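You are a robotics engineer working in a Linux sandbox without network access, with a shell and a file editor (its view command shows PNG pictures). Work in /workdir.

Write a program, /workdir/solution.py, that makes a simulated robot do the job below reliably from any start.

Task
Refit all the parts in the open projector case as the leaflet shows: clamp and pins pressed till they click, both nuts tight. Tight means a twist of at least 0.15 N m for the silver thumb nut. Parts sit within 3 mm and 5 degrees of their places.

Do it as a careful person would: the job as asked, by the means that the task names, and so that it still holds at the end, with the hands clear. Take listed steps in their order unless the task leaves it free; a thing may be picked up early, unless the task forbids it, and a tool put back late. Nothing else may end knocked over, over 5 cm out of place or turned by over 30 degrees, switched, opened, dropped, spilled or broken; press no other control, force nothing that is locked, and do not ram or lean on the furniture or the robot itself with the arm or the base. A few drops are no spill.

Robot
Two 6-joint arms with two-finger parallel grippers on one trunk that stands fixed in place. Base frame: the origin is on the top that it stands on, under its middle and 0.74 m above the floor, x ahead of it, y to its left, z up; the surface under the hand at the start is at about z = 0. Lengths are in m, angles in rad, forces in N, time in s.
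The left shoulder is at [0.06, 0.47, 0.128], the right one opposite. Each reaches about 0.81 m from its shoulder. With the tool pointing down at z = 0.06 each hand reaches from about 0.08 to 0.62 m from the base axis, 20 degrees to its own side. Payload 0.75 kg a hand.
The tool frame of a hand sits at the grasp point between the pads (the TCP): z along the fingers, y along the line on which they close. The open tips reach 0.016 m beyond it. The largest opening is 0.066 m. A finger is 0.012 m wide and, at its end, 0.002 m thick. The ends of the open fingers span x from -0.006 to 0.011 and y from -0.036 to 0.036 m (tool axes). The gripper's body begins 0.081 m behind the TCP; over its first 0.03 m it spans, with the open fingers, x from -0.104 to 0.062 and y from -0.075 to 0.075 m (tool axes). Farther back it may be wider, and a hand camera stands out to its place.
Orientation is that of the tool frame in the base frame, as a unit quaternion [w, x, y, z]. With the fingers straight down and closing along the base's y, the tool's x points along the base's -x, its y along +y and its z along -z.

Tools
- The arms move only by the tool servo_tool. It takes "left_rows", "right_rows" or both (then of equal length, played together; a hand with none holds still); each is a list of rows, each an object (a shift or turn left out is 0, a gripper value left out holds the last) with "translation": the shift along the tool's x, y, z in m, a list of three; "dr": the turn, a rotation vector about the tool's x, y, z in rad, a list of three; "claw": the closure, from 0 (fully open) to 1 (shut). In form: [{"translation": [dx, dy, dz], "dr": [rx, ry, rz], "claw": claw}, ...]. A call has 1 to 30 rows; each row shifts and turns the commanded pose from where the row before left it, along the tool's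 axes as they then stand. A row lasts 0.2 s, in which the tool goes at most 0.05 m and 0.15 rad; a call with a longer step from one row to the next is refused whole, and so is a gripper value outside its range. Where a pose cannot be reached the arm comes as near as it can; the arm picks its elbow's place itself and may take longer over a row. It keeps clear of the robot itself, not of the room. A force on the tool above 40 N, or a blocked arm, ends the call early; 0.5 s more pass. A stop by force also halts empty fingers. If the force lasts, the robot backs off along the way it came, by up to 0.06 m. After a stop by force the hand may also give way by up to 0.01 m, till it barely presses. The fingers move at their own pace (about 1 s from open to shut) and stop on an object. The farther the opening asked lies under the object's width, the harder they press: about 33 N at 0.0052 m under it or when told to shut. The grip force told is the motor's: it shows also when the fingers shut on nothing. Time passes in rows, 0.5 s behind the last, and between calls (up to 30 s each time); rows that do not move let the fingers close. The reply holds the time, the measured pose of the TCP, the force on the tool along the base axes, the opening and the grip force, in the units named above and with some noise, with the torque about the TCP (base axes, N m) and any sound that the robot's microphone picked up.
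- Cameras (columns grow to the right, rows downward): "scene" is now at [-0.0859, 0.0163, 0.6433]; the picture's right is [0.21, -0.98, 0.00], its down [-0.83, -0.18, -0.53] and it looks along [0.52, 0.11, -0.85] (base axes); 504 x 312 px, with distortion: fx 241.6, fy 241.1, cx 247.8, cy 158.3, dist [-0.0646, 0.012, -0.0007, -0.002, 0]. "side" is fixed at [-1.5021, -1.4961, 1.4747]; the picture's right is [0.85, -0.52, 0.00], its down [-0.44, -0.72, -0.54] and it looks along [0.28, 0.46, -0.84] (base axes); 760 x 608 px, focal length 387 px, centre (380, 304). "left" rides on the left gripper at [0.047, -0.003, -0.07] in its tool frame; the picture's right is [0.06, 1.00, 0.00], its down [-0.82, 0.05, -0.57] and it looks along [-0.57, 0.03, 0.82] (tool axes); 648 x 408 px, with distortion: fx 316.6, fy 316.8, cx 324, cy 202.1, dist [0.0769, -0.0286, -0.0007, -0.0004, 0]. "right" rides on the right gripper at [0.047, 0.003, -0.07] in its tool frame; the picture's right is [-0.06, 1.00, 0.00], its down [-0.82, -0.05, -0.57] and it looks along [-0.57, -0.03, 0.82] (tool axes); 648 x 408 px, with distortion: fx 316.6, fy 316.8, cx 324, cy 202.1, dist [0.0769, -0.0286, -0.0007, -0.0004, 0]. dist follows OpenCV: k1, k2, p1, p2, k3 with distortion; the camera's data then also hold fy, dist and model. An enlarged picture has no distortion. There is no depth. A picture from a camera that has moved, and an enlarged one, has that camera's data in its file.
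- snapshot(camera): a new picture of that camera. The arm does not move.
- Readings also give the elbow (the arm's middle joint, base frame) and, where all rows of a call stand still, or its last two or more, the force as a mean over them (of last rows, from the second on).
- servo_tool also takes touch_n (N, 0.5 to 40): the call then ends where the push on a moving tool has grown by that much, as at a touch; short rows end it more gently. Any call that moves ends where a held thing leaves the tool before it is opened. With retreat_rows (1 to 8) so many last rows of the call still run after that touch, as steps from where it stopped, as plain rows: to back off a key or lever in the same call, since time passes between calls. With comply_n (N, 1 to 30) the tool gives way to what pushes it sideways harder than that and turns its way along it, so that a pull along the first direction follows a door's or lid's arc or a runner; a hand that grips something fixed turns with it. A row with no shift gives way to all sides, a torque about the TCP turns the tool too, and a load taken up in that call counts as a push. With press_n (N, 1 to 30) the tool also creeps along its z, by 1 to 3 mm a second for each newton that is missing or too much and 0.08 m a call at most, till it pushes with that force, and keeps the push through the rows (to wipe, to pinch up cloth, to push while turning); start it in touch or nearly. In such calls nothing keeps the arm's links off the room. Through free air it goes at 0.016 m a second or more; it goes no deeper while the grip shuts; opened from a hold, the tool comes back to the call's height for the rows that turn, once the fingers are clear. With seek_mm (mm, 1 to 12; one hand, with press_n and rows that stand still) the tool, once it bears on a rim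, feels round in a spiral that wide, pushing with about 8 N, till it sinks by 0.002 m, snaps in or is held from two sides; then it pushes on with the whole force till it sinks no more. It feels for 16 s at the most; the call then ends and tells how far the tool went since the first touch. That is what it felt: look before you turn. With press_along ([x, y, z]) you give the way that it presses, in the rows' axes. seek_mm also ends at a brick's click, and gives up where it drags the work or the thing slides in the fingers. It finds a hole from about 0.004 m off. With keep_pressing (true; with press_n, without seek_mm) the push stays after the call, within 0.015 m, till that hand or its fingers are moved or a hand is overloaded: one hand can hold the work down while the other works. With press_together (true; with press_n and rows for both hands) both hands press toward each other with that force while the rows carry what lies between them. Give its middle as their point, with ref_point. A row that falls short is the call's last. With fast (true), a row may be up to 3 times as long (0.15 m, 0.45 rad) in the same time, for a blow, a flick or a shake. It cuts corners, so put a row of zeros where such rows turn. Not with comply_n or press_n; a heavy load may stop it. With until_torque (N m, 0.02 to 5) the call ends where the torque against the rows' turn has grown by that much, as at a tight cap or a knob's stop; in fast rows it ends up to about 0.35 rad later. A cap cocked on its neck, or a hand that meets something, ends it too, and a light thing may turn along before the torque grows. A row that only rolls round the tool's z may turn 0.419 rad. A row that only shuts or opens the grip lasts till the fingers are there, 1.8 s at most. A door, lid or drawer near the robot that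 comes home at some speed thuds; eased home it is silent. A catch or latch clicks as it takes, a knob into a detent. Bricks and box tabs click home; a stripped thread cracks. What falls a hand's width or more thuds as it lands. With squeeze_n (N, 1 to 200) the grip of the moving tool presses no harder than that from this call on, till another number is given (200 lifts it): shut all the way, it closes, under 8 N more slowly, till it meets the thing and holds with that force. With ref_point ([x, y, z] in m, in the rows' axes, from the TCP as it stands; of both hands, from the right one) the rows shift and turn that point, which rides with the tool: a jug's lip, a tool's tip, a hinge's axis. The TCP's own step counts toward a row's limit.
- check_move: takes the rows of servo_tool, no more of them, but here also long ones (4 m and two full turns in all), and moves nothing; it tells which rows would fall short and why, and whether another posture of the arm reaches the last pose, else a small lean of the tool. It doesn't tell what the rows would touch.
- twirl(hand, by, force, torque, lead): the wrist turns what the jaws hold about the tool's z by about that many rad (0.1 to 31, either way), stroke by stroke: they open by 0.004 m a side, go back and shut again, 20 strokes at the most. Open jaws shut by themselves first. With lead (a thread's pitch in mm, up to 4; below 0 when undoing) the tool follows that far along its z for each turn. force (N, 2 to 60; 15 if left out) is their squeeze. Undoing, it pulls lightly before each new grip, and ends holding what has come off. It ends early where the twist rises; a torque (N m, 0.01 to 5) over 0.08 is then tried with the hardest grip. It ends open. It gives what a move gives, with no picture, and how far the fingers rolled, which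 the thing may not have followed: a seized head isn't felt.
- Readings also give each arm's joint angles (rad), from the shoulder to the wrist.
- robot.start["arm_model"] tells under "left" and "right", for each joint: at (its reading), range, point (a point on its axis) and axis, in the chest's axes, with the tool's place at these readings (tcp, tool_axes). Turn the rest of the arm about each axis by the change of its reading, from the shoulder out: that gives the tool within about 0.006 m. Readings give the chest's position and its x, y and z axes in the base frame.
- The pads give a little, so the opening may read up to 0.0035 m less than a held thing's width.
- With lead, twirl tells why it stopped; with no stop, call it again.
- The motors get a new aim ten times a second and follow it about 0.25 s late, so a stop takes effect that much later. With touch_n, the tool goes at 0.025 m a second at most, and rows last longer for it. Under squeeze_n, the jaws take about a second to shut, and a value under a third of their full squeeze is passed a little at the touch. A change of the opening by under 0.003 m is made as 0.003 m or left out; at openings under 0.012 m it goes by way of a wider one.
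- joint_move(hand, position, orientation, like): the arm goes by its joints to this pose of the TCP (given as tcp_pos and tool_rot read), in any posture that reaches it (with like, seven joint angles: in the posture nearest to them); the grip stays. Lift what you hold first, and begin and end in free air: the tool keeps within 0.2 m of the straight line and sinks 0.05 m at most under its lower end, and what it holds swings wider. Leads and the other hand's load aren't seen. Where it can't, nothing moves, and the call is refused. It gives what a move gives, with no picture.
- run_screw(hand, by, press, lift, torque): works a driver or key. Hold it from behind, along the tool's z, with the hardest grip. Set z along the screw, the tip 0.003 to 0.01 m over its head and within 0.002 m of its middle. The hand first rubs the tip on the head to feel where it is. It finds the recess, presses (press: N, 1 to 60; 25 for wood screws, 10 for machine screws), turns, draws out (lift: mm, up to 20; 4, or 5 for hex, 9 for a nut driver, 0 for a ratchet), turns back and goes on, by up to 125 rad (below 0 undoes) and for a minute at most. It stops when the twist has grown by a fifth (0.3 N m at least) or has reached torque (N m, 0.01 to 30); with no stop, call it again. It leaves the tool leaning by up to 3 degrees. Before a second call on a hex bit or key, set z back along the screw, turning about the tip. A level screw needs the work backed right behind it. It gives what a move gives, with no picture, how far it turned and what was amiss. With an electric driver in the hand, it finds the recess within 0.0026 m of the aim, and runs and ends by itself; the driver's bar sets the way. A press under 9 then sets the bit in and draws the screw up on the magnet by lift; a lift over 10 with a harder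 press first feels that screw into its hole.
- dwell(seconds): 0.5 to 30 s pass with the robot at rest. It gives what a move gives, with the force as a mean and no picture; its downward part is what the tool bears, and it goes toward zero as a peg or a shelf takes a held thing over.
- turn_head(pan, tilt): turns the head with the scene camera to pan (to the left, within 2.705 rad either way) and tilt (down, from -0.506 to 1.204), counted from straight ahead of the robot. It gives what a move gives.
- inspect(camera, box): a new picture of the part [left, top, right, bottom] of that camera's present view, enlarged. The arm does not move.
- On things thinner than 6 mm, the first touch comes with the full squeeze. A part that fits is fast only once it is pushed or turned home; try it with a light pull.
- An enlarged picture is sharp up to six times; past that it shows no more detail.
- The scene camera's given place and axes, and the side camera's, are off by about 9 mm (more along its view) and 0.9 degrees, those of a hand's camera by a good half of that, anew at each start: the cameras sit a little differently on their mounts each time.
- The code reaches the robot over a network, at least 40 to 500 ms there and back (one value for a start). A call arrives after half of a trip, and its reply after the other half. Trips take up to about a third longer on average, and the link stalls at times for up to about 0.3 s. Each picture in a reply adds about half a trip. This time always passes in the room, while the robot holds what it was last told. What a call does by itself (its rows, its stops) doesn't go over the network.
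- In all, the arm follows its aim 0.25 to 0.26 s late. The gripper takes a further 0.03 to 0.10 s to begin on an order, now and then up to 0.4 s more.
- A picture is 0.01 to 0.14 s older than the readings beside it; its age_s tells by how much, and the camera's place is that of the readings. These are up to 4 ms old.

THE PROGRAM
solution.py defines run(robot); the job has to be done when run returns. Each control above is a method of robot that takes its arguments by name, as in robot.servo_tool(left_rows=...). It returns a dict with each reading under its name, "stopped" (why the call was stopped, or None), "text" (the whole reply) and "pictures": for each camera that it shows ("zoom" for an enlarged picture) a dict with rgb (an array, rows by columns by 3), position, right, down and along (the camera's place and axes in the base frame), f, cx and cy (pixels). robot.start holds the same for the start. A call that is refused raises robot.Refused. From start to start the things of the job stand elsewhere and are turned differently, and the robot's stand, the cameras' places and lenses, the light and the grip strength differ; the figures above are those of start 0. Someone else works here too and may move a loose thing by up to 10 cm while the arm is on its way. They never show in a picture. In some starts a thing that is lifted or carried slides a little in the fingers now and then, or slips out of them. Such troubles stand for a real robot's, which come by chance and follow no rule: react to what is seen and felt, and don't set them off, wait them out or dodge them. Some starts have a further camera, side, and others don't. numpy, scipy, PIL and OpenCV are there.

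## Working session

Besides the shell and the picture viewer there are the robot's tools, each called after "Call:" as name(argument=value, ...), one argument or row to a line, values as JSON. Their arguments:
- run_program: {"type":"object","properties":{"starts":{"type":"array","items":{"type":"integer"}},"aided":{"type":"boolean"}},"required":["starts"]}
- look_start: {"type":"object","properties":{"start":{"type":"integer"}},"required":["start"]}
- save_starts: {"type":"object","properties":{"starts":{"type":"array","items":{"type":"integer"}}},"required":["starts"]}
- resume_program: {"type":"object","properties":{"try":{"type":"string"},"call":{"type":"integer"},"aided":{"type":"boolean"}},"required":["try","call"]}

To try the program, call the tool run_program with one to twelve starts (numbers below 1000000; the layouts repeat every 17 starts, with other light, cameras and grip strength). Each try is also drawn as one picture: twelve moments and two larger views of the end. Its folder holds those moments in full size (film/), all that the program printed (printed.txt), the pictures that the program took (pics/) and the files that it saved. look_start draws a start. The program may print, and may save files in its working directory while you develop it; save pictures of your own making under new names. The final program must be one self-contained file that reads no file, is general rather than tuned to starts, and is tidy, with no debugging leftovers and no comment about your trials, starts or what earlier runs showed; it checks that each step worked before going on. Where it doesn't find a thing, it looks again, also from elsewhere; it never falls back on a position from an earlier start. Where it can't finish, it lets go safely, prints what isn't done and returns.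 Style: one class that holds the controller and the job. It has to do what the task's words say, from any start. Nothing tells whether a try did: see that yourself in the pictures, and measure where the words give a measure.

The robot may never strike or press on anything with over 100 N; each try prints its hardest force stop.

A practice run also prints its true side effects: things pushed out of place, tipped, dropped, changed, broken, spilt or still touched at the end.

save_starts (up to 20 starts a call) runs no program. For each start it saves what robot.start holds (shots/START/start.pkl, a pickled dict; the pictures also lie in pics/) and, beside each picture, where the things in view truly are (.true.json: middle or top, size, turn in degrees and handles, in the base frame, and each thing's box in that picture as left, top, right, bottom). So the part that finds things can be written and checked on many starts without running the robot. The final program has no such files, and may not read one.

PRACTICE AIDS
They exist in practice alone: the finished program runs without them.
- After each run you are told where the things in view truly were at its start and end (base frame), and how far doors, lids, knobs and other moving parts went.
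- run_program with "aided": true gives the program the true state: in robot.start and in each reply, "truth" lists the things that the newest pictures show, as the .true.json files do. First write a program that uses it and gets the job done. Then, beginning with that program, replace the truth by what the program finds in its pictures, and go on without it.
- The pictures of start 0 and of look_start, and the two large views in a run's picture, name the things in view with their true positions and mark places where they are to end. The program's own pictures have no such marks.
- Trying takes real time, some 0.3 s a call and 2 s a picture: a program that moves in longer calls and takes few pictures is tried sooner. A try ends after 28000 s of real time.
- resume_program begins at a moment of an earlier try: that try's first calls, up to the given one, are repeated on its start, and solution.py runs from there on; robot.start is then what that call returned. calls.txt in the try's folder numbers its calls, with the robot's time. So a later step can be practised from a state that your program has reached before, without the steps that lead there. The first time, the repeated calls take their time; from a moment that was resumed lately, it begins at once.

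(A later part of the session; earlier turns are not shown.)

View /workdir/v/a.png

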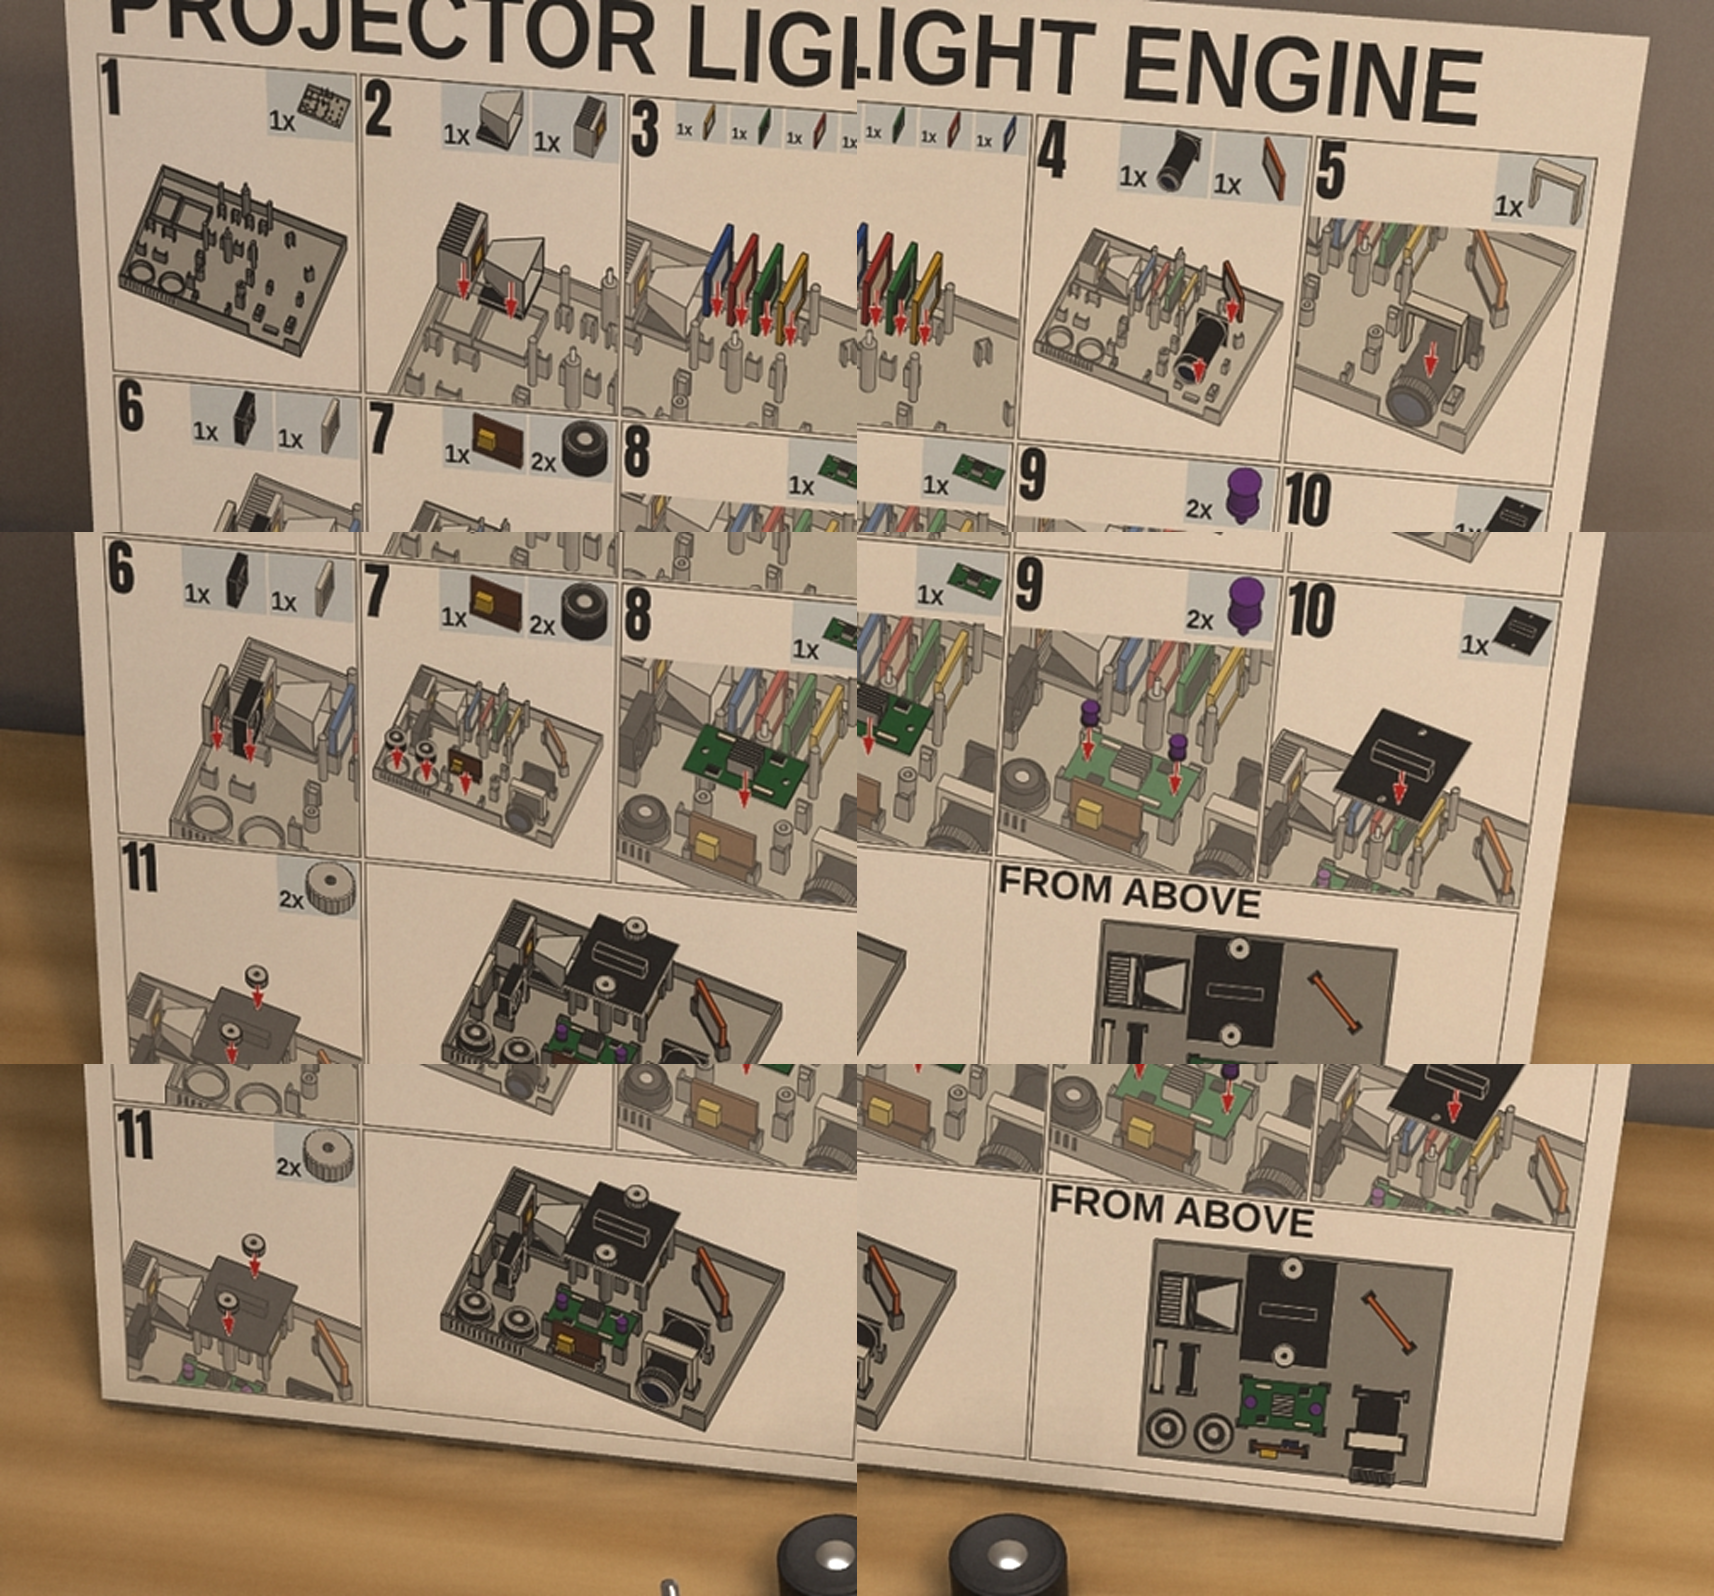

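View /workdir/runs/003_start6/film.png

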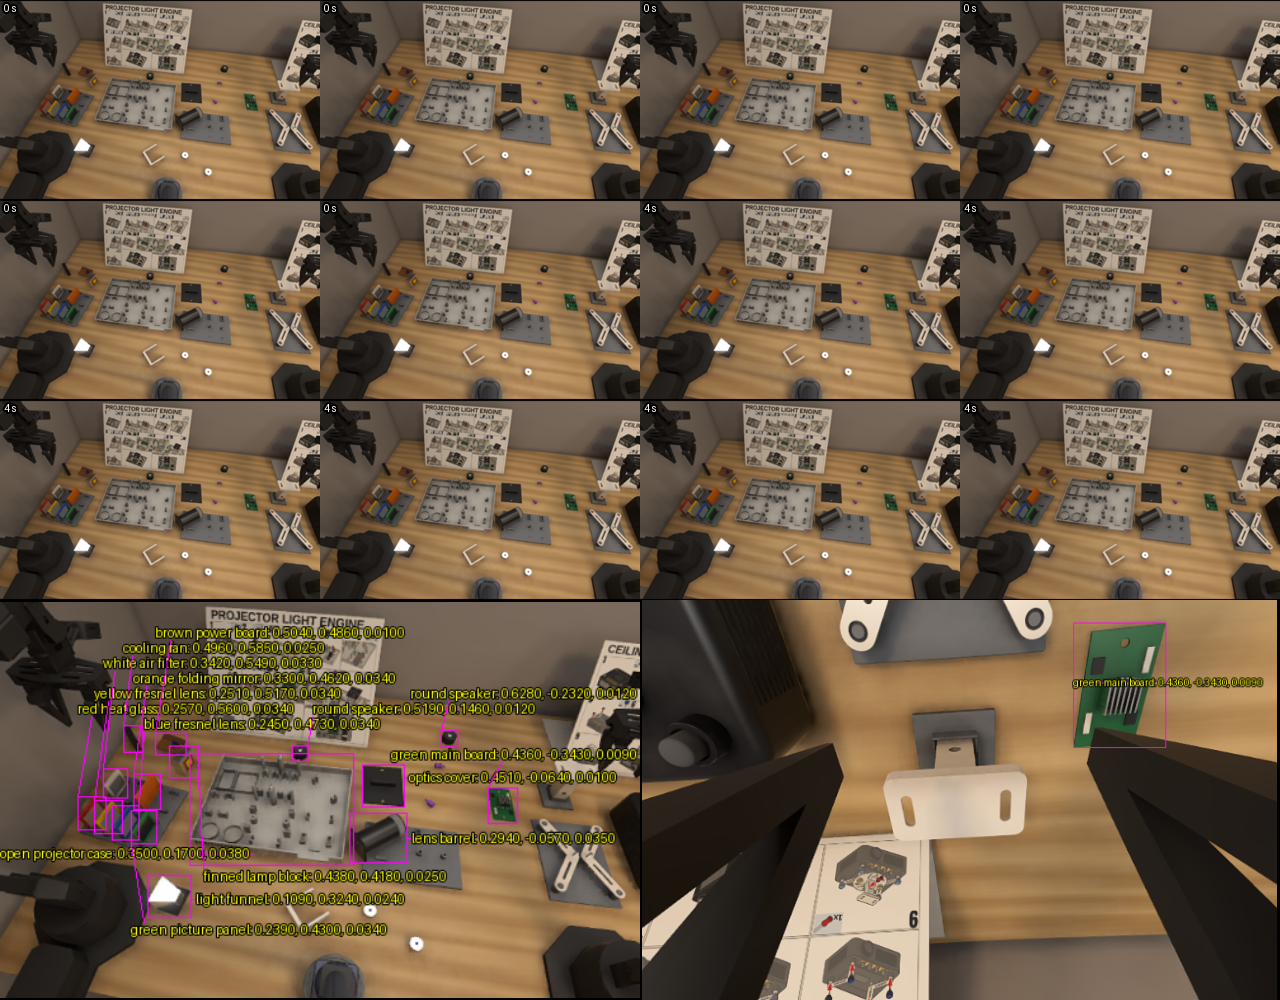

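```bash
mkdir -p /workdir/dev; cd /workdir; cat > dev/base.py <<'E'
import numpy as np, pickle, time, os
from scipy.spatial.transform import Rotation as Rot
np.set_printoptions(precision=4,suppress=True,linewidth=160)
def pose(R=None,p=(0,0,0)):
    T=np.eye(4)
    if R is not None: T[:3,:3]=R
    T[:3,3]=p; return T
def inv(T):
    return pose(T[:3,:3].T,-T[:3,:3].T@T[:3,3])
def rv(v): return Rot.from_rotvec(v).as_matrix()
def lg(R): return Rot.from_matrix(R).as_rotvec()
def Rx(a): return rv([np.radians(a),0,0])
def Ry(a): return rv([0,np.radians(a),0])
def Rz(a): return rv([0,0,np.radians(a)])
DOWN=np.diag([-1.,1,-1])
def read(r,h):
    q=r[h+'_tool_rot']; return pose(Rot.from_quat([q[1],q[2],q[3],q[0]]).as_matrix(),r[h+'_tcp_pos'])
class Dev:
    def __init__(s,robot):
        s.robot=robot; s.r=robot.start; s.cmd={h:read(s.r,h) for h in ('left','right')}; s.log=[]; s.n=0
        s.log.append(('start',{},robot.start))
    def call(s,name,**kw):
        t=time.time(); r=getattr(s.robot,name)(**kw); s.n+=1
        if 'time_s' in r: s.r=r
        s.log.append((name,kw,dict(r,wall=time.time()-t,state={k:v for k,v in s.r.items() if k not in('pictures','truth')},cmd={h:c.copy() for h,c in s.cmd.items()})))
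        return r
    def rows(s,h,T,step=0.04,turn=0.14,claw=None,hold=0):
        A=s.cmd[h]; d=T[:3,3]-A[:3,3]; w=lg(A[:3,:3].T@T[:3,:3])
        n=max(1,int(np.ceil(max(np.linalg.norm(d)/step,np.linalg.norm(w)/turn)-1e-9)))
        rows=[]; R=A[:3,:3]
        for i in range(n):
            row={'translation':(R.T@d/n).tolist(),'dr':(w/n).tolist()}
            if claw is not None: row['claw']=claw
            rows.append(row); R=R@rv(w/n)
        return rows+[{'translation':[0,0,0]}]*hold
    def move(s,h,T,step=0.04,turn=0.14,claw=None,hold=0,**kw):
        rows=s.rows(h,T,step,turn,claw,hold); s.cmd[h]=T.copy()
        for i in range(0,len(rows),30):
            r=s.call('servo_tool',**{h+'_rows':rows[i:i+30]},**kw)
            if r['stopped']: print('STOPPED',r['stopped']); break
        return r
    def err(s,h):
        M=read(s.r,h); C=s.cmd[h]
        return (M[:3,3]-C[:3,3])*1000, np.degrees(lg(M[:3,:3]@C[:3,:3].T))
    def tiles(s,cam,box,nx,ny):
        out=[]
        w=(box[2]-box[0])/nx; h=(box[3]-box[1])/ny
        for j in range(ny):
            for i in range(nx):
                out.append(s.call('inspect',camera=cam,box=[int(box[0]+i*w),int(box[1]+j*h),int(box[0]+(i+1)*w),int(box[1]+(j+1)*h)]))
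        return out
    def save(s,name='log.pkl'):
        pickle.dump(s.log,open(name,'wb'))
E
cat > solution.py <<'E'
import sys; sys.path.insert(0,'/workdir/dev')
from base import *
def run(robot):
    print(os.getcwd())
    d=Dev(robot); h='left'
    def rep(tag):
        e=d.err(h); print(tag,'t',d.r['time_s'],'wall %.2f'%d.log[-1][2].get('wall',0),'pos',read(d.r,h)[:3,3]*1000,'err',e[0].round(1),e[1].round(2),'F',d.r[h+'_ft_force'],d.r[h+'_moment'])
    rep('start')
    T=pose(DOWN,[0.25,0.17,0.2]); d.move(h,T); rep('go')
    d.call('dwell',seconds=1); rep('dwell')
    d.call('dwell',seconds=3); rep('dwell')
    for ax in range(3):
        for sg in (1,-1):
            for i in range(8):
                T=T.copy(); T[ax,3]+=0.001*sg; d.move(h,T); rep(f'ax{ax} {sg}')
    r=d.call('snapshot',camera='left'); print(r['text'],d.log[-1][2]['wall'])
    r=d.call('inspect',camera='left',box=[0,0,324,204]); print(r['text'],d.log[-1][2]['wall'])
    r=d.call('inspect',camera='left',box=[324,0,648,204]); print(r['text'],d.log[-1][2]['wall'])
    r=d.call('check_move',left_rows=[{'translation':[0,0,0.1]},{'translation':[-0.7,0,0.0]}]); print(r['text'],r.keys())
    d.save()
E
```

```text
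(no output)
```

Call:
run_program(
  starts=[6],
  aided=true,
)

```text
start 6: the program ran to its end; ended at 54 s after 55 calls; force stops 0; side effects: none; picture: runs/004_start6/film.png
truly, at the start (base frame, m): open projector case middle [0.35, 0.17, 0.038], turned -90.0 degrees; blue fresnel lens middle [0.245, 0.473, 0.034], turned -98.0 degrees; red heat glass middle [0.257, 0.56, 0.034], turned -98.0 degrees; green picture panel middle [0.239, 0.43, 0.034], turned -98.0 degrees; yellow fresnel lens middle [0.251, 0.517, 0.034], turned -98.0 degrees; orange folding mirror middle [0.33, 0.462, 0.034], turned -98.0 degrees; white air filter middle [0.342, 0.549, 0.033], turned -98.0 degrees; cooling fan middle [0.496, 0.585, 0.025], turned -48.0 degrees; brown power board middle [0.504, 0.486, 0.01], turned 84.0 degrees; finned lamp block middle [0.438, 0.418, 0.025], turned -106.0 degrees; light funnel middle [0.109, 0.324, 0.024], turned 82.0 degrees; lens barrel middle [0.294, -0.057, 0.035], turned 36.0 degrees; optics cover middle [0.451, -0.064, 0.01], turned 93.0 degrees; green main board middle [0.436, -0.343, 0.009], turned -179.0 degrees; round speaker middle [0.519, 0.146, 0.012], turned -115.0 degrees; round speaker middle [0.628, -0.232, 0.012], turned -17.0 degrees
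truly, at the end (base frame, m): open projector case middle [0.35, 0.17, 0.038], turned -90.0 degrees; blue fresnel lens middle [0.245, 0.473, 0.034], turned -98.0 degrees; red heat glass middle [0.257, 0.56, 0.034], turned -98.0 degrees; green picture panel middle [0.239, 0.43, 0.034], turned -98.0 degrees; yellow fresnel lens middle [0.251, 0.517, 0.034], turned -98.0 degrees; orange folding mirror middle [0.33, 0.462, 0.034], turned -98.0 degrees; white air filter middle [0.342, 0.549, 0.033], turned -98.0 degrees; cooling fan middle [0.496, 0.585, 0.025], turned -48.0 degrees; brown power board middle [0.504, 0.486, 0.01], turned 84.0 degrees; finned lamp block middle [0.438, 0.418, 0.025], turned -106.0 degrees; light funnel middle [0.109, 0.324, 0.024], turned 82.0 degrees; lens barrel middle [0.294, -0.057, 0.035], turned 36.0 degrees; optics cover middle [0.451, -0.064, 0.01], turned 93.0 degrees; green main board middle [0.436, -0.343, 0.009], turned -179.0 degrees; round speaker middle [0.519, 0.146, 0.012], turned -115.0 degrees; round speaker middle [0.628, -0.232, 0.012], turned -17.0 degrees
 0.   3.3 -3.8] [ 0.8  -0.11  0.  ] F [-2.1, 4.1, -2.0] [-0.1, -0.01, -0.01]
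ax2 1 t 38.6 wall 0.47 pos [250.4 172.9 197.3] err [ 0.4  2.9 -3.7] [ 0.69 -0.11  0.  ] F [-2.7, 4.8, -2.7] [-0.16, -0.01, 0.03]
ax2 1 t 39.6 wall 0.48 pos [250.2 172.6 197.6] err [ 0.2  2.6 -4.4] [ 0.69 -0.11  0.  ] F [-2.8, 3.6, -2.1] [-0.16, -0.07, -0.02]
ax2 1 t 40.5 wall 0.48 pos [249.9 172.3 198.9] err [-0.1  2.3 -4.1] [ 0.8  -0.11  0.  ] F [-2.3, 3.6, -3.0] [-0.15, -0.07, 0.02]
ax2 1 t 41.4 wall 0.51 pos [250.  172.2 201. ] err [ 0.   2.2 -3. ] [ 0.8  -0.11  0.  ] F [-2.7, 4.3, -2.5] [-0.18, -0.05, 0.05]
ax2 1 t 42.3 wall 0.67 pos [249.8 172.4 201.5] err [-0.2  2.4 -3.5] [ 0.92 -0.11  0.  ] F [-1.6, 3.6, -3.0] [-0.17, -0.08, 0.01]
ax2 1 t 43.2 wall 0.52 pos [250.2 171.8 202.5] err [ 0.2  1.8 -3.5] [ 0.8  -0.11  0.  ] F [-3.1, 3.8, -2.8] [-0.19, -0.06, -0.02]
ax2 1 t 44.1 wall 0.51 pos [249.9 172.2 202.6] err [-0.1  2.2 -4.4] [0.92 0.   0.  ] F [-1.7, 2.9, -3.0] [-0.15, -0.08, 0.0]
ax2 1 t 45.1 wall 0.51 pos [250.2 172.  204.2] err [ 0.2  2.  -3.8] [ 0.8  -0.11  0.  ] F [-2.1, 3.1, -3.5] [-0.14, -0.06, -0.01]
ax2 -1 t 46.0 wall 0.51 pos [250.2 171.9 204.3] err [ 0.2  1.9 -2.7] [ 0.8  -0.11  0.  ] F [-1.1, 2.1, -0.6] [-0.05, -0.04, 0.01]
ax2 -1 t 46.9 wall 0.50 pos [250.2 171.9 204.4] err [ 0.2  1.9 -1.6] [ 0.8  -0.11  0.  ] F [-1.6, 1.4, 0.0] [0.04, 0.03, -0.01]
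ax2 -1 t 47.8 wall 0.64 pos [250.6 171.2 204.5] err [ 0.6  1.2 -0.5] [ 0.57 -0.23  0.  ] F [1.4, 0.4, 2.6] [0.15, 0.07, -0.03]
ax2 -1 t 48.7 wall 0.45 pos [250.7 170.9 204. ] err [ 0.7  0.9 -0. ] [ 0.46 -0.34  0.  ] F [1.7, -0.1, 1.4] [0.1, 0.09, 0.02]
ax2 -1 t 49.6 wall 0.50 pos [250.8 170.7 203.6] err [0.8 0.7 0.6] [ 0.46 -0.34  0.  ] F [1.1, -0.6, 1.6] [0.13, 0.08, -0.01]
ax2 -1 t 50.8 wall 0.52 pos [251.5 169.8 202.7] err [ 1.5 -0.2  0.7] [ 0.34 -0.34  0.  ] F [-1.0, -1.3, 3.2] [0.12, 0.09, 0.01]
ax2 -1 t 51.7 wall 0.43 pos [250.8 170.5 201. ] err [0.8 0.5 0. ] [ 0.57 -0.23  0.  ] F [0.8, -1.2, 2.1] [0.13, 0.1, -0.01]
ax2 -1 t 52.7 wall 0.48 pos [250.9 170.2 200.5] err [0.9 0.2 0.5] [ 0.46 -0.23  0.  ] F [0.7, -1.2, 3.2] [0.13, 0.08, 0.0]
taken 0.6856536865234375
2.07 times; it has an f, cx and cy of its own 0.4958043098449707
2.07 times; it has an f, cx and cy of its own 0.4988267421722412
left hand would fall short: row 2 (row 2: the arm is stretched; short by 0.394 m and 0.0 rad; no clear posture reaches the last pose from here) dict_keys(['stopped', 'text', 'left hand would fall short', 'truth', 'pictures'])
```

```bash
cd /workdir; head -42 runs/004_start6/printed.txt; ls runs/004_start6
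```

```text
/workdir/runs/004_start6
start t 0.0 wall 0.00 pos [320.1 481.1 248.2] err [0. 0. 0.] [0. 0. 0.] F [0.4, -0.1, -0.6] [-0.02, 0.01, 0.01]
go t 2.5 wall 1.26 pos [248.4 174.2 194.3] err [-1.6  4.2 -5.7] [ 1.03  0.23 -0.11] F [-2.0, 4.0, -1.5] [0.15, 0.13, -0.01]
dwell t 4.2 wall 0.83 pos [249.  173.3 194.9] err [-1.   3.3 -5.1] [ 0.92  0.11 -0.11] F [-2.6, 3.9, -2.2] [0.1, 0.15, 0.01]
dwell t 7.9 wall 1.66 pos [249.4 172.8 195.2] err [-0.6  2.8 -4.8] [ 0.8   0.   -0.11] F [-1.7, 2.7, -0.7] [0.06, 0.06, 0.0]
ax0 1 t 8.8 wall 0.67 pos [249.8 172.8 195.7] err [-1.2  2.8 -4.3] [ 0.8   0.   -0.11] F [-2.0, 5.1, -2.1] [-0.08, 0.0, -0.02]
ax0 1 t 9.7 wall 0.48 pos [250.6 171.6 196.3] err [-1.4  1.6 -3.7] [ 0.69 -0.11 -0.11] F [-3.6, 4.0, -3.5] [-0.15, -0.04, 0.0]
ax0 1 t 10.7 wall 0.48 pos [251.4 171.6 196.2] err [-1.6  1.6 -3.8] [ 0.69 -0.11 -0.11] F [-3.1, 4.4, -2.2] [-0.07, -0.01, 0.0]
ax0 1 t 11.6 wall 0.52 pos [252.9 171.  196.3] err [-1.1  1.  -3.7] [ 0.69 -0.11 -0.11] F [-2.7, 4.4, -2.1] [-0.13, -0.01, 0.01]
ax0 1 t 12.5 wall 0.51 pos [253.3 171.  196.1] err [-1.7  1.  -3.9] [ 0.69 -0.11 -0.11] F [-2.2, 4.3, -2.9] [-0.1, -0.02, -0.03]
ax0 1 t 13.4 wall 0.50 pos [254.7 171.  196.7] err [-1.3  1.  -3.3] [ 0.69 -0.11  0.  ] F [-2.9, 4.4, -1.6] [-0.17, -0.06, -0.01]
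ax0 1 t 14.3 wall 0.64 pos [254.9 170.7 197.1] err [-2.1  0.7 -2.9] [ 0.57 -0.11  0.  ] F [-3.1, 3.9, -2.5] [-0.17, -0.06, -0.01]
ax0 1 t 15.3 wall 0.48 pos [255.9 171.3 197.3] err [-2.1  1.3 -2.7] [ 0.69 -0.11 -0.11] F [-3.6, 4.1, -2.8] [-0.16, -0.07, 0.01]
ax0 -1 t 16.2 wall 0.48 pos [256.4 171.3 197.8] err [-0.6  1.3 -2.2] [ 0.69 -0.11  0.  ] F [-2.9, 3.5, -3.1] [-0.18, -0.05, 0.0]
ax0 -1 t 17.1 wall 0.49 pos [256.1 171.2 197.9] err [ 0.1  1.2 -2.1] [ 0.69 -0.11  0.  ] F [-2.1, 3.5, -2.6] [-0.17, -0.08, 0.0]
ax0 -1 t 18.0 wall 0.51 pos [256.2 171.2 198. ] err [ 1.2  1.2 -2. ] [ 0.69 -0.11  0.  ] F [-0.1, 1.2, -0.6] [-0.01, 0.01, -0.04]
ax0 -1 t 18.9 wall 0.52 pos [255.2 170.5 198.2] err [ 1.2  0.5 -1.8] [ 0.69 -0.11  0.  ] F [-0.2, 0.5, -0.3] [0.0, 0.0, -0.02]
ax0 -1 t 19.9 wall 0.61 pos [254.1 169.7 198.1] err [ 1.1 -0.3 -1.9] [ 0.69 -0.11  0.  ] F [1.5, 0.0, 0.7] [0.01, 0.04, -0.02]
ax0 -1 t 20.8 wall 0.52 pos [253.4 170.  197. ] err [ 1.4  0.  -3. ] [0.8 0.  0. ] F [1.2, -2.3, 2.9] [0.13, 0.11, -0.02]
ax0 -1 t 21.7 wall 0.51 pos [253.4 170.1 196.9] err [ 2.4  0.1 -3.1] [0.8 0.  0. ] F [3.0, -2.3, 2.4] [0.13, 0.11, -0.04]
ax0 -1 t 22.6 wall 0.50 pos [252.1 170.  196. ] err [ 2.1  0.  -4. ] [1.03 0.11 0.  ] F [3.2, -3.6, 2.3] [0.14, 0.06, -0.02]
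ax1 1 t 23.5 wall 0.48 pos [252.  170.1 195.9] err [ 2.  -0.9 -4.1] [1.03 0.11 0.  ] F [2.8, -2.9, 2.0] [0.1, 0.09, 0.0]
ax1 1 t 24.5 wall 0.48 pos [251.8 170.7 194.6] err [ 1.8 -1.3 -5.4] [1.15 0.11 0.  ] F [2.4, -4.7, 1.1] [0.12, 0.1, 0.0]
ax1 1 t 25.4 wall 0.62 pos [251.7 170.9 194.4] err [ 1.7 -2.1 -5.6] [1.15 0.23 0.  ] F [2.7, -4.5, 1.2] [0.02, 0.05, 0.04]
ax1 1 t 26.3 wall 0.48 pos [250.8 172.3 192.7] err [ 0.8 -1.7 -7.3] [ 1.26  0.34 -0.11] F [3.1, -5.5, 0.9] [0.09, 0.13, -0.02]
ax1 1 t 27.2 wall 0.50 pos [250.6 173.2 193.5] err [ 0.6 -1.8 -6.5] [ 1.26  0.23 -0.11] F [3.3, -5.0, 0.6] [0.07, 0.07, 0.03]
ax1 1 t 28.1 wall 0.51 pos [250.1 174.3 193.3] err [ 0.1 -1.7 -6.7] [ 1.26  0.23 -0.11] F [3.2, -4.9, 1.9] [0.1, 0.09, 0.02]
ax1 1 t 29.0 wall 0.51 pos [250.2 175.3 193.3] err [ 0.2 -1.7 -6.7] [ 1.26  0.23 -0.11] F [3.8, -6.0, 2.1] [0.11, 0.09, 0.0]
ax1 1 t 30.0 wall 0.48 pos [250.2 175.4 193.3] err [ 0.2 -2.6 -6.7] [ 1.26  0.23 -0.11] F [3.4, -5.2, 1.4] [0.1, 0.05, 0.02]
ax1 -1 t 30.9 wall 0.64 pos [250.1 175.5 193.3] err [ 0.1 -1.5 -6.7] [ 1.26  0.23 -0.11] F [3.6, -4.5, 1.8] [0.09, 0.13, -0.02]
ax1 -1 t 31.8 wall 0.48 pos [250.1 175.6 193.3] err [ 0.1 -0.4 -6.7] [ 1.26  0.23 -0.11] F [1.7, -3.2, 0.4] [0.02, 0.02, 0.02]
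ax1 -1 t 32.7 wall 0.50 pos [250.1 175.6 193.4] err [ 0.1  0.6 -6.6] [ 1.26  0.23 -0.11] F [-0.1, 0.0, 0.2] [0.1, 0.05, 0.0]
ax1 -1 t 33.7 wall 0.47 pos [250.2 175.5 193.5] err [ 0.2  1.5 -6.5] [ 1.26  0.23 -0.11] F [-1.1, 1.1, -2.3] [-0.08, -0.01, -0.03]
ax1 -1 t 34.7 wall 0.53 pos [250.5 175.1 194.3] err [ 0.5  2.1 -5.7] [ 1.15  0.11 -0.11] F [-0.2, 2.1, -1.5] [-0.02, 0.03, 0.01]
ax1 -1 t 35.8 wall 0.58 pos [250.2 174.7 194.5] err [ 0.2  2.7 -5.5] [1.15 0.11 0.  ] F [-1.1, 3.1, -2.3] [-0.08, -0.01, 0.0]
ax1 -1 t 36.8 wall 0.70 pos [249.7 174.2 195. ] err [-0.3  3.2 -5. ] [1.03 0.11 0.  ] F [-2.1, 3.1, -2.0] [-0.02, 0.03, -0.04]
ax1 -1 t 37.7 wall 0.47 pos [250.  173.3 196.2] err [ 0.   3.3 -3.8] [ 0.8  -0.11  0.  ] F [-2.1, 4.1, -2.0] [-0.1, -0.01, -0.01]
ax2 1 t 38.6 wall 0.47 pos [250.4 172.9 197.3] err [ 0.4  2.9 -3.7] [ 0.69 -0.11  0.  ] F [-2.7, 4.8, -2.7] [-0.16, -0.01, 0.03]
ax2 1 t 39.6 wall 0.48 pos [250.2 172.6 197.6] err [ 0.2  2.6 -4.4] [ 0.69 -0.11  0.  ] F [-2.8, 3.6, -2.1] [-0.16, -0.07, -0.02]
ax2 1 t 40.5 wall 0.48 pos [249.9 172.3 198.9] err [-0.1  2.3 -4.1] [ 0.8  -0.11  0.  ] F [-2.3, 3.6, -3.0] [-0.15, -0.07, 0.02]
ax2 1 t 41.4 wall 0.51 pos [250.  172.2 201. ] err [ 0.   2.2 -3. ] [ 0.8  -0.11  0.  ] F [-2.7, 4.3, -2.5] [-0.18, -0.05, 0.05]
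ax2 1 t 42.3 wall 0.67 pos [249.8 172.4 201.5] err [-0.2  2.4 -3.5] [ 0.92 -0.11  0.  ] F [-1.6, 3.6, -3.0] [-0.17, -0.08, 0.01]
calls.txt
film
film.png
log.pkl
pics
printed.txt
solution.py
```

View /workdir/runs/004_start6/pics/001_left.png

```text
The path /workdir/runs/004_start6/pics/001_left.png does not exist. Please provide a valid path.
```

```bash
cd /workdir; ls runs/004_start6/pics; df -h /workdir /tmp; cp runs/004_start6/pics/*52_left.png v/a.png
```

```text
000_left.json
000_left.png
000_right.json
000_right.png
000_scene.json
000_scene.png
000_side.json
000_side.png
061_left.json
061_left.png
062_zoom.json
062_zoom.png
063_zoom.json
063_zoom.png
Filesystem      Size  Used Avail Use% Mounted on
/dev/vda        252G  1.5G   80G   2% /
/dev/vda        252G  1.5G   80G   2% /cp: cannot stat 'runs/004_start6/pics/*52_left.png': No such file or directory
```

View /workdir/v/a.png

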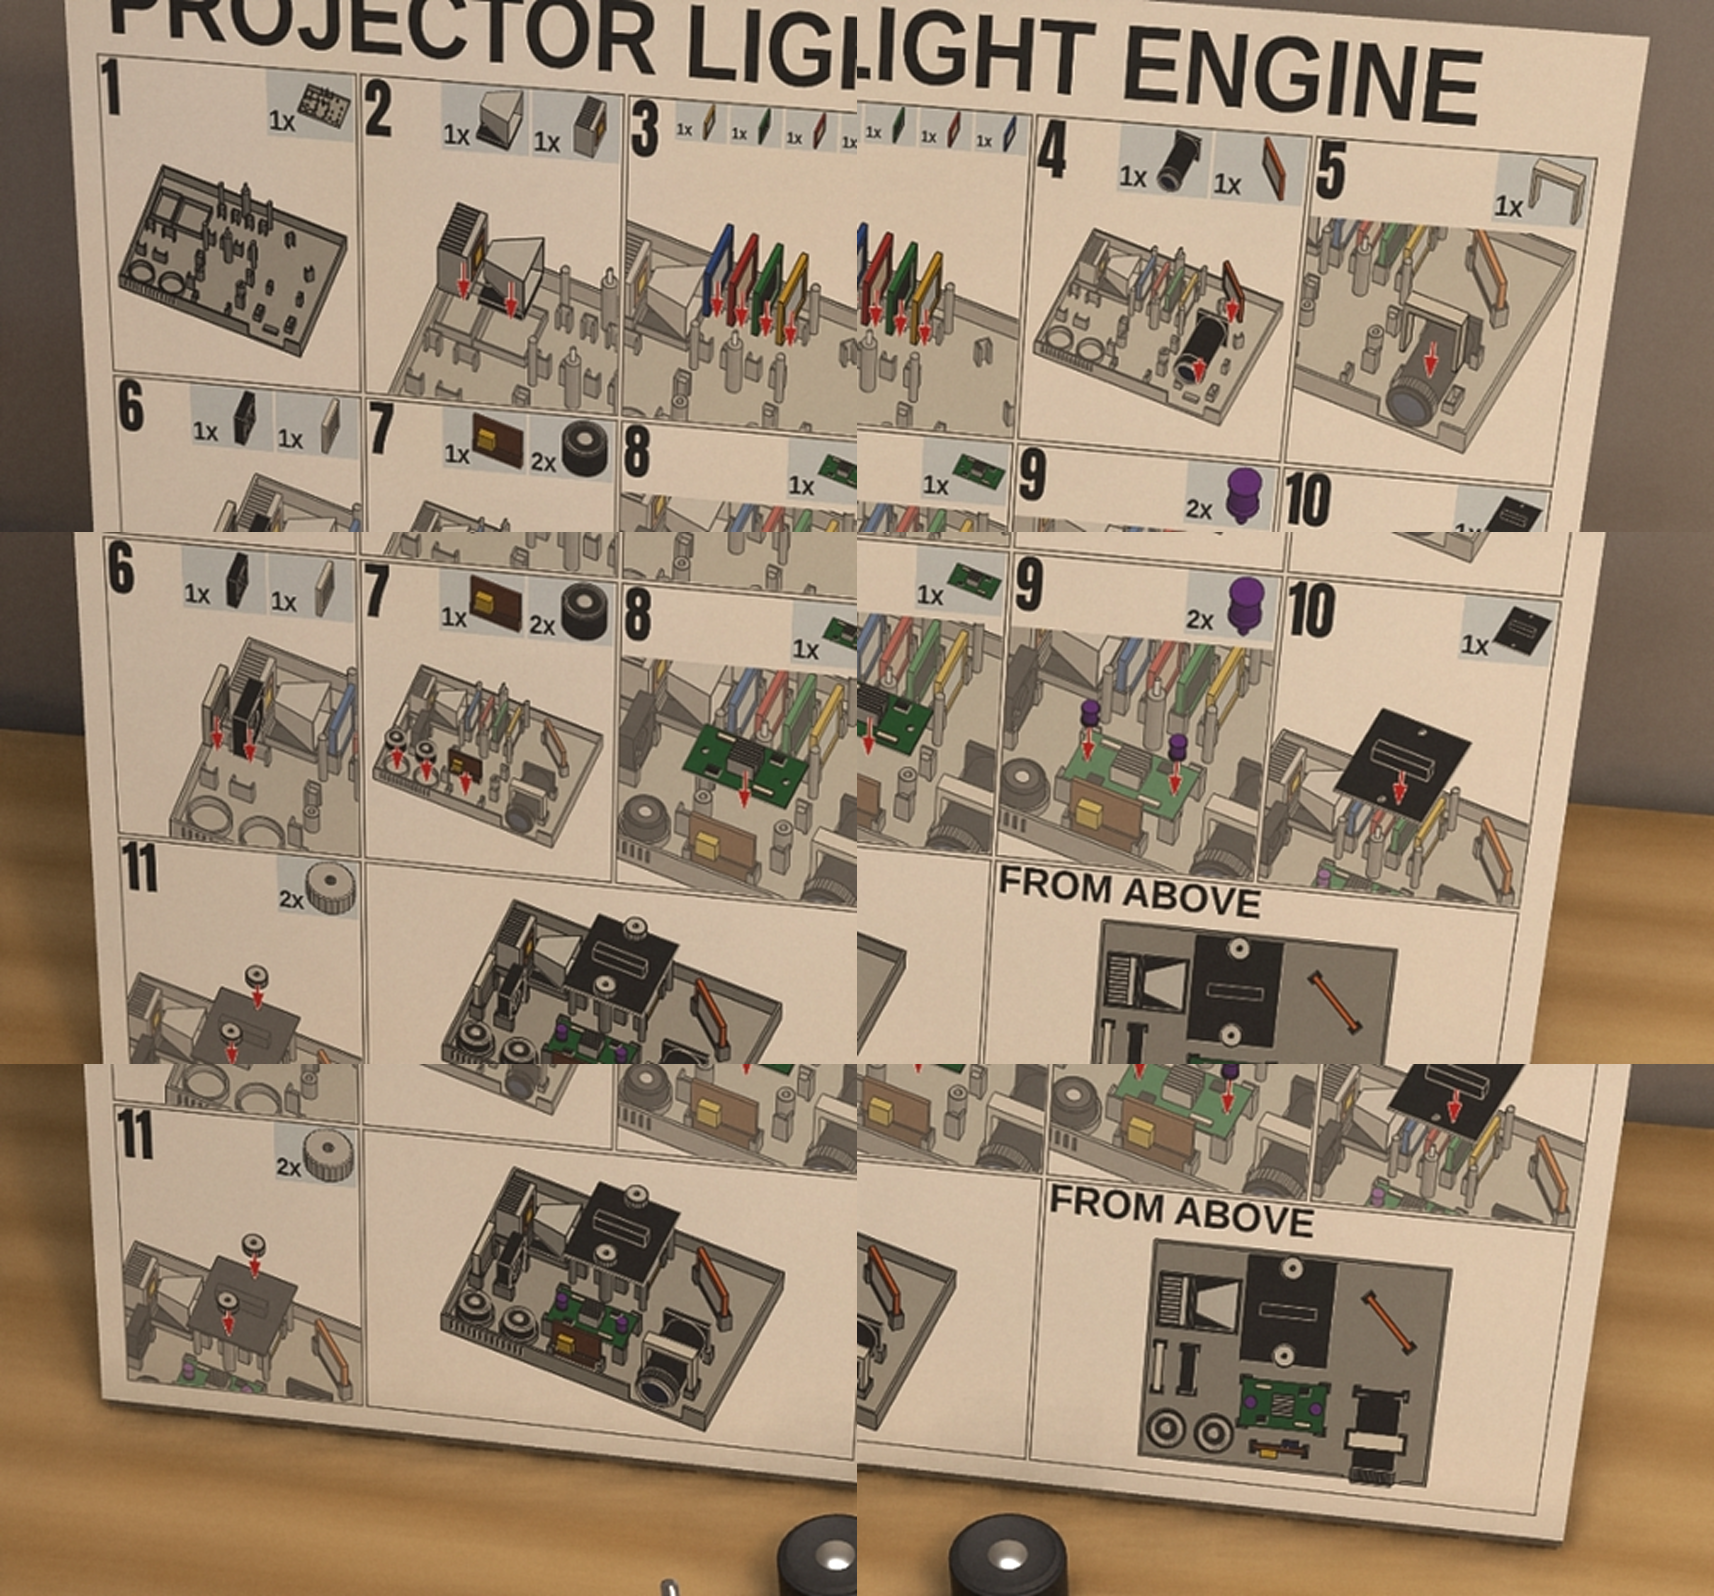

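```bash
cd /workdir; cat >> dev/base.py <<'E'
def cam_pose(p):
    R=np.array([p['right'],p['down'],p['along']]).T
    U,_,V=np.linalg.svd(R); return pose(U@V,p['position'])
def look_pose(d,h,eye,target,yaw):
    """tool pose that puts the camera at eye, with target at picture row 100, camera heading yaw"""
    TC=inv(read(d.log[0][2],h))@cam_pose(d.log[0][2]['pictures'][h])
    return TC
E
cat > solution.py <<'E'
import sys; sys.path.insert(0,'/workdir/dev')
from base import *
def run(robot):
    d=Dev(robot); h='left'
    c=np.array([0.35,0.17,0])
    d.tiles('scene',[140,110,290,215],2,2)
    def view(p,yaw,pitch):
        # pitch>0 turns the camera toward straight down
        T=pose(Rz(yaw)@DOWN@Ry(pitch),p)
        r=d.move(h,T,hold=3); print(p,yaw,pitch,d.err(h),d.r['left_joint angles'])
        d.call('snapshot',camera=h)
        d.tiles(h,[0,0,648,272],3,2)
    for yaw in (0,-90,-160,90):
        R=Rz(yaw)
        ext=np.abs(R.T@np.array([0.118,0.16,0]))
        for a,b in ((-0.55,-0.5),(-0.55,0.5),(0.35,0.5),(0.35,-0.5)):
            p=c+R@np.array([a*ext[0]-0.03,b*ext[1],0.115])
            view(p,yaw,15)
    d.save()
E
grep -c . dev/base.py
```

```text
60
```

Call:
run_program(
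  starts=[6],
)

```text
start 6: the program ran to its end; ended at 74 s after 132 calls; force stops 0; side effects: none; picture: runs/005_start6/film.png
truly, at the start (base frame, m): open projector case middle [0.35, 0.17, 0.038], turned -90.0 degrees; blue fresnel lens middle [0.245, 0.473, 0.034], turned -98.0 degrees; red heat glass middle [0.257, 0.56, 0.034], turned -98.0 degrees; green picture panel middle [0.239, 0.43, 0.034], turned -98.0 degrees; yellow fresnel lens middle [0.251, 0.517, 0.034], turned -98.0 degrees; orange folding mirror middle [0.33, 0.462, 0.034], turned -98.0 degrees; white air filter middle [0.342, 0.549, 0.033], turned -98.0 degrees; cooling fan middle [0.496, 0.585, 0.025], turned -48.0 degrees; brown power board middle [0.504, 0.486, 0.01], turned 84.0 degrees; finned lamp block middle [0.438, 0.418, 0.025], turned -106.0 degrees; light funnel middle [0.109, 0.324, 0.024], turned 82.0 degrees; lens barrel middle [0.294, -0.057, 0.035], turned 36.0 degrees; optics cover middle [0.451, -0.064, 0.01], turned 93.0 degrees; green main board middle [0.436, -0.343, 0.009], turned -179.0 degrees; round speaker middle [0.519, 0.146, 0.012], turned -115.0 degrees; round speaker middle [0.628, -0.232, 0.012], turned -17.0 degrees
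truly, at the end (base frame, m): open projector case middle [0.35, 0.17, 0.038], turned -90.0 degrees; blue fresnel lens middle [0.245, 0.473, 0.034], turned -98.0 degrees; red heat glass middle [0.257, 0.56, 0.034], turned -98.0 degrees; green picture panel middle [0.239, 0.43, 0.034], turned -98.0 degrees; yellow fresnel lens middle [0.251, 0.517, 0.034], turned -98.0 degrees; orange folding mirror middle [0.33, 0.462, 0.034], turned -98.0 degrees; white air filter middle [0.342, 0.549, 0.033], turned -98.0 degrees; finned lamp block middle [0.438, 0.418, 0.025], turned -106.0 degrees; light funnel middle [0.109, 0.324, 0.024], turned 82.0 degrees; lens barrel middle [0.294, -0.057, 0.035], turned 36.0 degrees; optics cover middle [0.451, -0.064, 0.01], turned 93.0 degrees; green main board middle [0.436, -0.343, 0.009], turned -179.0 degrees; round speaker middle [0.519, 0.146, 0.012], turned -115.0 degrees; round speaker middle [0.628, -0.232, 0.012], turned -17.0 degrees; white lens clamp middle [0.128, 0.065, 0.008], turned -139.0 degrees; purple push pin middle [0.412, -0.172, 0.007], turned 46.0 degrees
[0.2551 0.09   0.115 ] 0 15 (array([ 1.5,  1.7, -3.5]), array([ 0.9088, -0.4089, -0.1196])) [0.997, 0.375, 0.0, 1.466, 0.206, 1.457, 0.955]
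[0.2551 0.25   0.115 ] 0 15 (array([-0.8,  0.1, -2.9]), array([ 1.0376,  0.2877, -0.021 ])) [0.735, 0.0, 0.0, 1.993, 0.169, 1.363, 0.682]
[0.3613 0.25   0.115 ] 0 15 (array([-0.7,  2.9,  2.7]), array([0.4696, 0.0605, 0.0538])) [0.557, 0.243, 0.0, 1.648, 0.131, 1.48, 0.531]
[0.3613 0.09   0.115 ] 0 15 (array([ 0.2,  1.3, -1.8]), array([ 1.0072, -0.1816, -0.2481])) [0.826, 0.614, 0.0, 1.065, 0.178, 1.651, 0.82]
[0.291 0.288 0.115] -90 15 (array([ 1.1, -3.1, -2.5]), array([0.9392, 0.3003, 0.2031])) [0.799, 0.005, 0.0, 1.988, -0.194, 1.358, -0.707]
[0.409 0.288 0.115] -90 15 (array([-2.3,  0.8, -2.3]), array([0.3661, 0.0486, 0.2517])) [0.595, 0.262, 0.0, 1.639, -0.225, 1.4, -0.916]
[0.409 0.144 0.115] -90 15 (array([-0.1,  0.9, -1.1]), array([ 0.8589, -0.0804, -0.0106])) [0.827, 0.595, 0.0, 1.1, -0.188, 1.651, -0.74]
[0.291 0.144 0.115] -90 15 (array([ 4. , -1.2, -8.6]), array([ 1.753,  0.332, -0.038])) [1.021, 0.372, 0.0, 1.497, -0.148, 1.527, -0.527]
[0.445  0.2631 0.115 ] -160 15 (array([-1.0718, -1.1926, -6.1   ]), array([1.4212, 1.2455, 0.3148])) [0.597, 0.239, 0.0, 1.682, -0.248, 1.108, -2.096]
[0.4826 0.1597 0.115 ] -160 15 (array([ 0.0086,  1.0664, -0.3   ]), array([ 0.5468, -0.0775, -0.1744])) [0.721, 0.525, 0.0, 1.216, -0.248, 1.286, -2.019]
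[0.3425 0.1088 0.115 ] -160 15 (array([  0.9663,  -2.5567, -12.1   ]), array([ 1.302 ,  0.3016, -0.1976])) [1.023, 0.377, 0.0, 1.497, -0.279, 1.248, -1.691]
[0.3049 0.2121 0.115 ] -160 15 (array([-0.0141, -2.3158, -6.9   ]), array([1.0569, 0.1278, 0.1257])) [0.962, 0.037, 0.0, 1.963, -0.295, 1.107, -1.703]
[0.409 0.052 0.115] 90 15 (array([-44.8,  63.8,  -3.4]), array([ 0.8573, -0.6815, 43.8148])) [0.876, 0.255, 0.0, 1.649, -0.04, 0.984, -3.056]
[0.291 0.052 0.115] 90 15 (array([ -8.6, -17.7,  -5.1]), array([ 0.7748, -0.7638, 43.8207])) [1.138, 0.337, 0.0, 1.532, -0.113, 1.038, -2.766]
[0.291 0.196 0.115] 90 15 (array([-104.7,  -59.2,   -9.5]), array([ 1.3514, -0.9893, 44.025 ])) [1.285, -0.051, 0.0, 2.075, -0.171, 0.915, -2.573]
[0.409 0.196 0.115] 90 15 (array([-136.9,   24.5,   -6.1]), array([ 1.1042, -0.5775, 43.9655])) [0.888, -0.166, 0.0, 2.19, -0.047, 0.873, -3.033]
```

```bash
cd /workdir; cat > dev/views.py <<'E'
from base import *
import cv2
def stitch(tiles):
    f=np.median([t['f'] for t in tiles])
    lo=np.min([[-t['cx']/t['f'],-t['cy']/t['f']] for t in tiles],0); hi=np.max([[(t['rgb'].shape[1]-t['cx'])/t['f'],(t['rgb'].shape[0]-t['cy'])/t['f']] for t in tiles],0)
    W,H=((hi-lo)*f).astype(int); cx,cy=-lo*f
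    out=np.zeros((H,W,3),np.uint8)
    for t in tiles:
        s=f/t['f']; M=np.array([[s,0,cx-s*t['cx']+0.5*s-0.5],[0,s,cy-s*t['cy']+0.5*s-0.5]])
        im=cv2.warpAffine(t['rgb'],M,(W,H),flags=cv2.INTER_CUBIC,borderMode=cv2.BORDER_REPLICATE); m=cv2.warpAffine(np.ones(t['rgb'].shape[:2],np.uint8),M,(W,H),flags=cv2.INTER_NEAREST)
        out[m>0]=im[m>0]
    return dict(tiles[0],rgb=out,f=f,cx=cx,cy=cy)
def groups(log):
    G=[];cur=[]
    for name,kw,r in log:
        if name=='inspect':
            if cur and cur[-1][0]!=kw['camera']: G.append(cur);cur=[]
            cur.append((kw['camera'],r))
        elif cur: G.append(cur);cur=[]
    if cur: G.append(cur)
    return G
def save(name,rgb): cv2.imwrite('/workdir/v/'+name+'.png',rgb[:,:,::-1])
E
cd dev; python3 -c "
from views import *
log=pickle.load(open('../runs/005_start6/log.pkl','rb'))
for i,g in enumerate(groups(log)):
    s=stitch([r['pictures']['zoom'] for c,r in g]); save(f's{i}',s['rgb']); print(i,s['rgb'].shape,s['f'])
print(sum(r.get('wall',0) for n,k,r in log if n=='inspect')/sum(1 for n,k,r in log if n=='inspect'))
"
```

```text
0 (627, 955, 3) 1609.15
1 (820, 1919, 3) 967.4000000000001
2 (820, 1919, 3) 967.4000000000001
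3 (820, 1919, 3) 967.4000000000001
4 (820, 1919, 3) 967.4000000000001
5 (820, 1919, 3) 967.4000000000001
6 (820, 1919, 3) 967.4000000000001
7 (820, 1919, 3) 967.4000000000001
8 (820, 1919, 3) 967.4000000000001
9 (820, 1919, 3) 967.4000000000001
10 (820, 1919, 3) 967.4000000000001
11 (820, 1919, 3) 967.4000000000001
12 (820, 1919, 3) 967.4000000000001
13 (820, 1919, 3) 967.4000000000001
14 (820, 1919, 3) 967.4000000000001
15 (820, 1919, 3) 967.4000000000001
16 (820, 1919, 3) 967.4000000000001
0.4423855757713318
```

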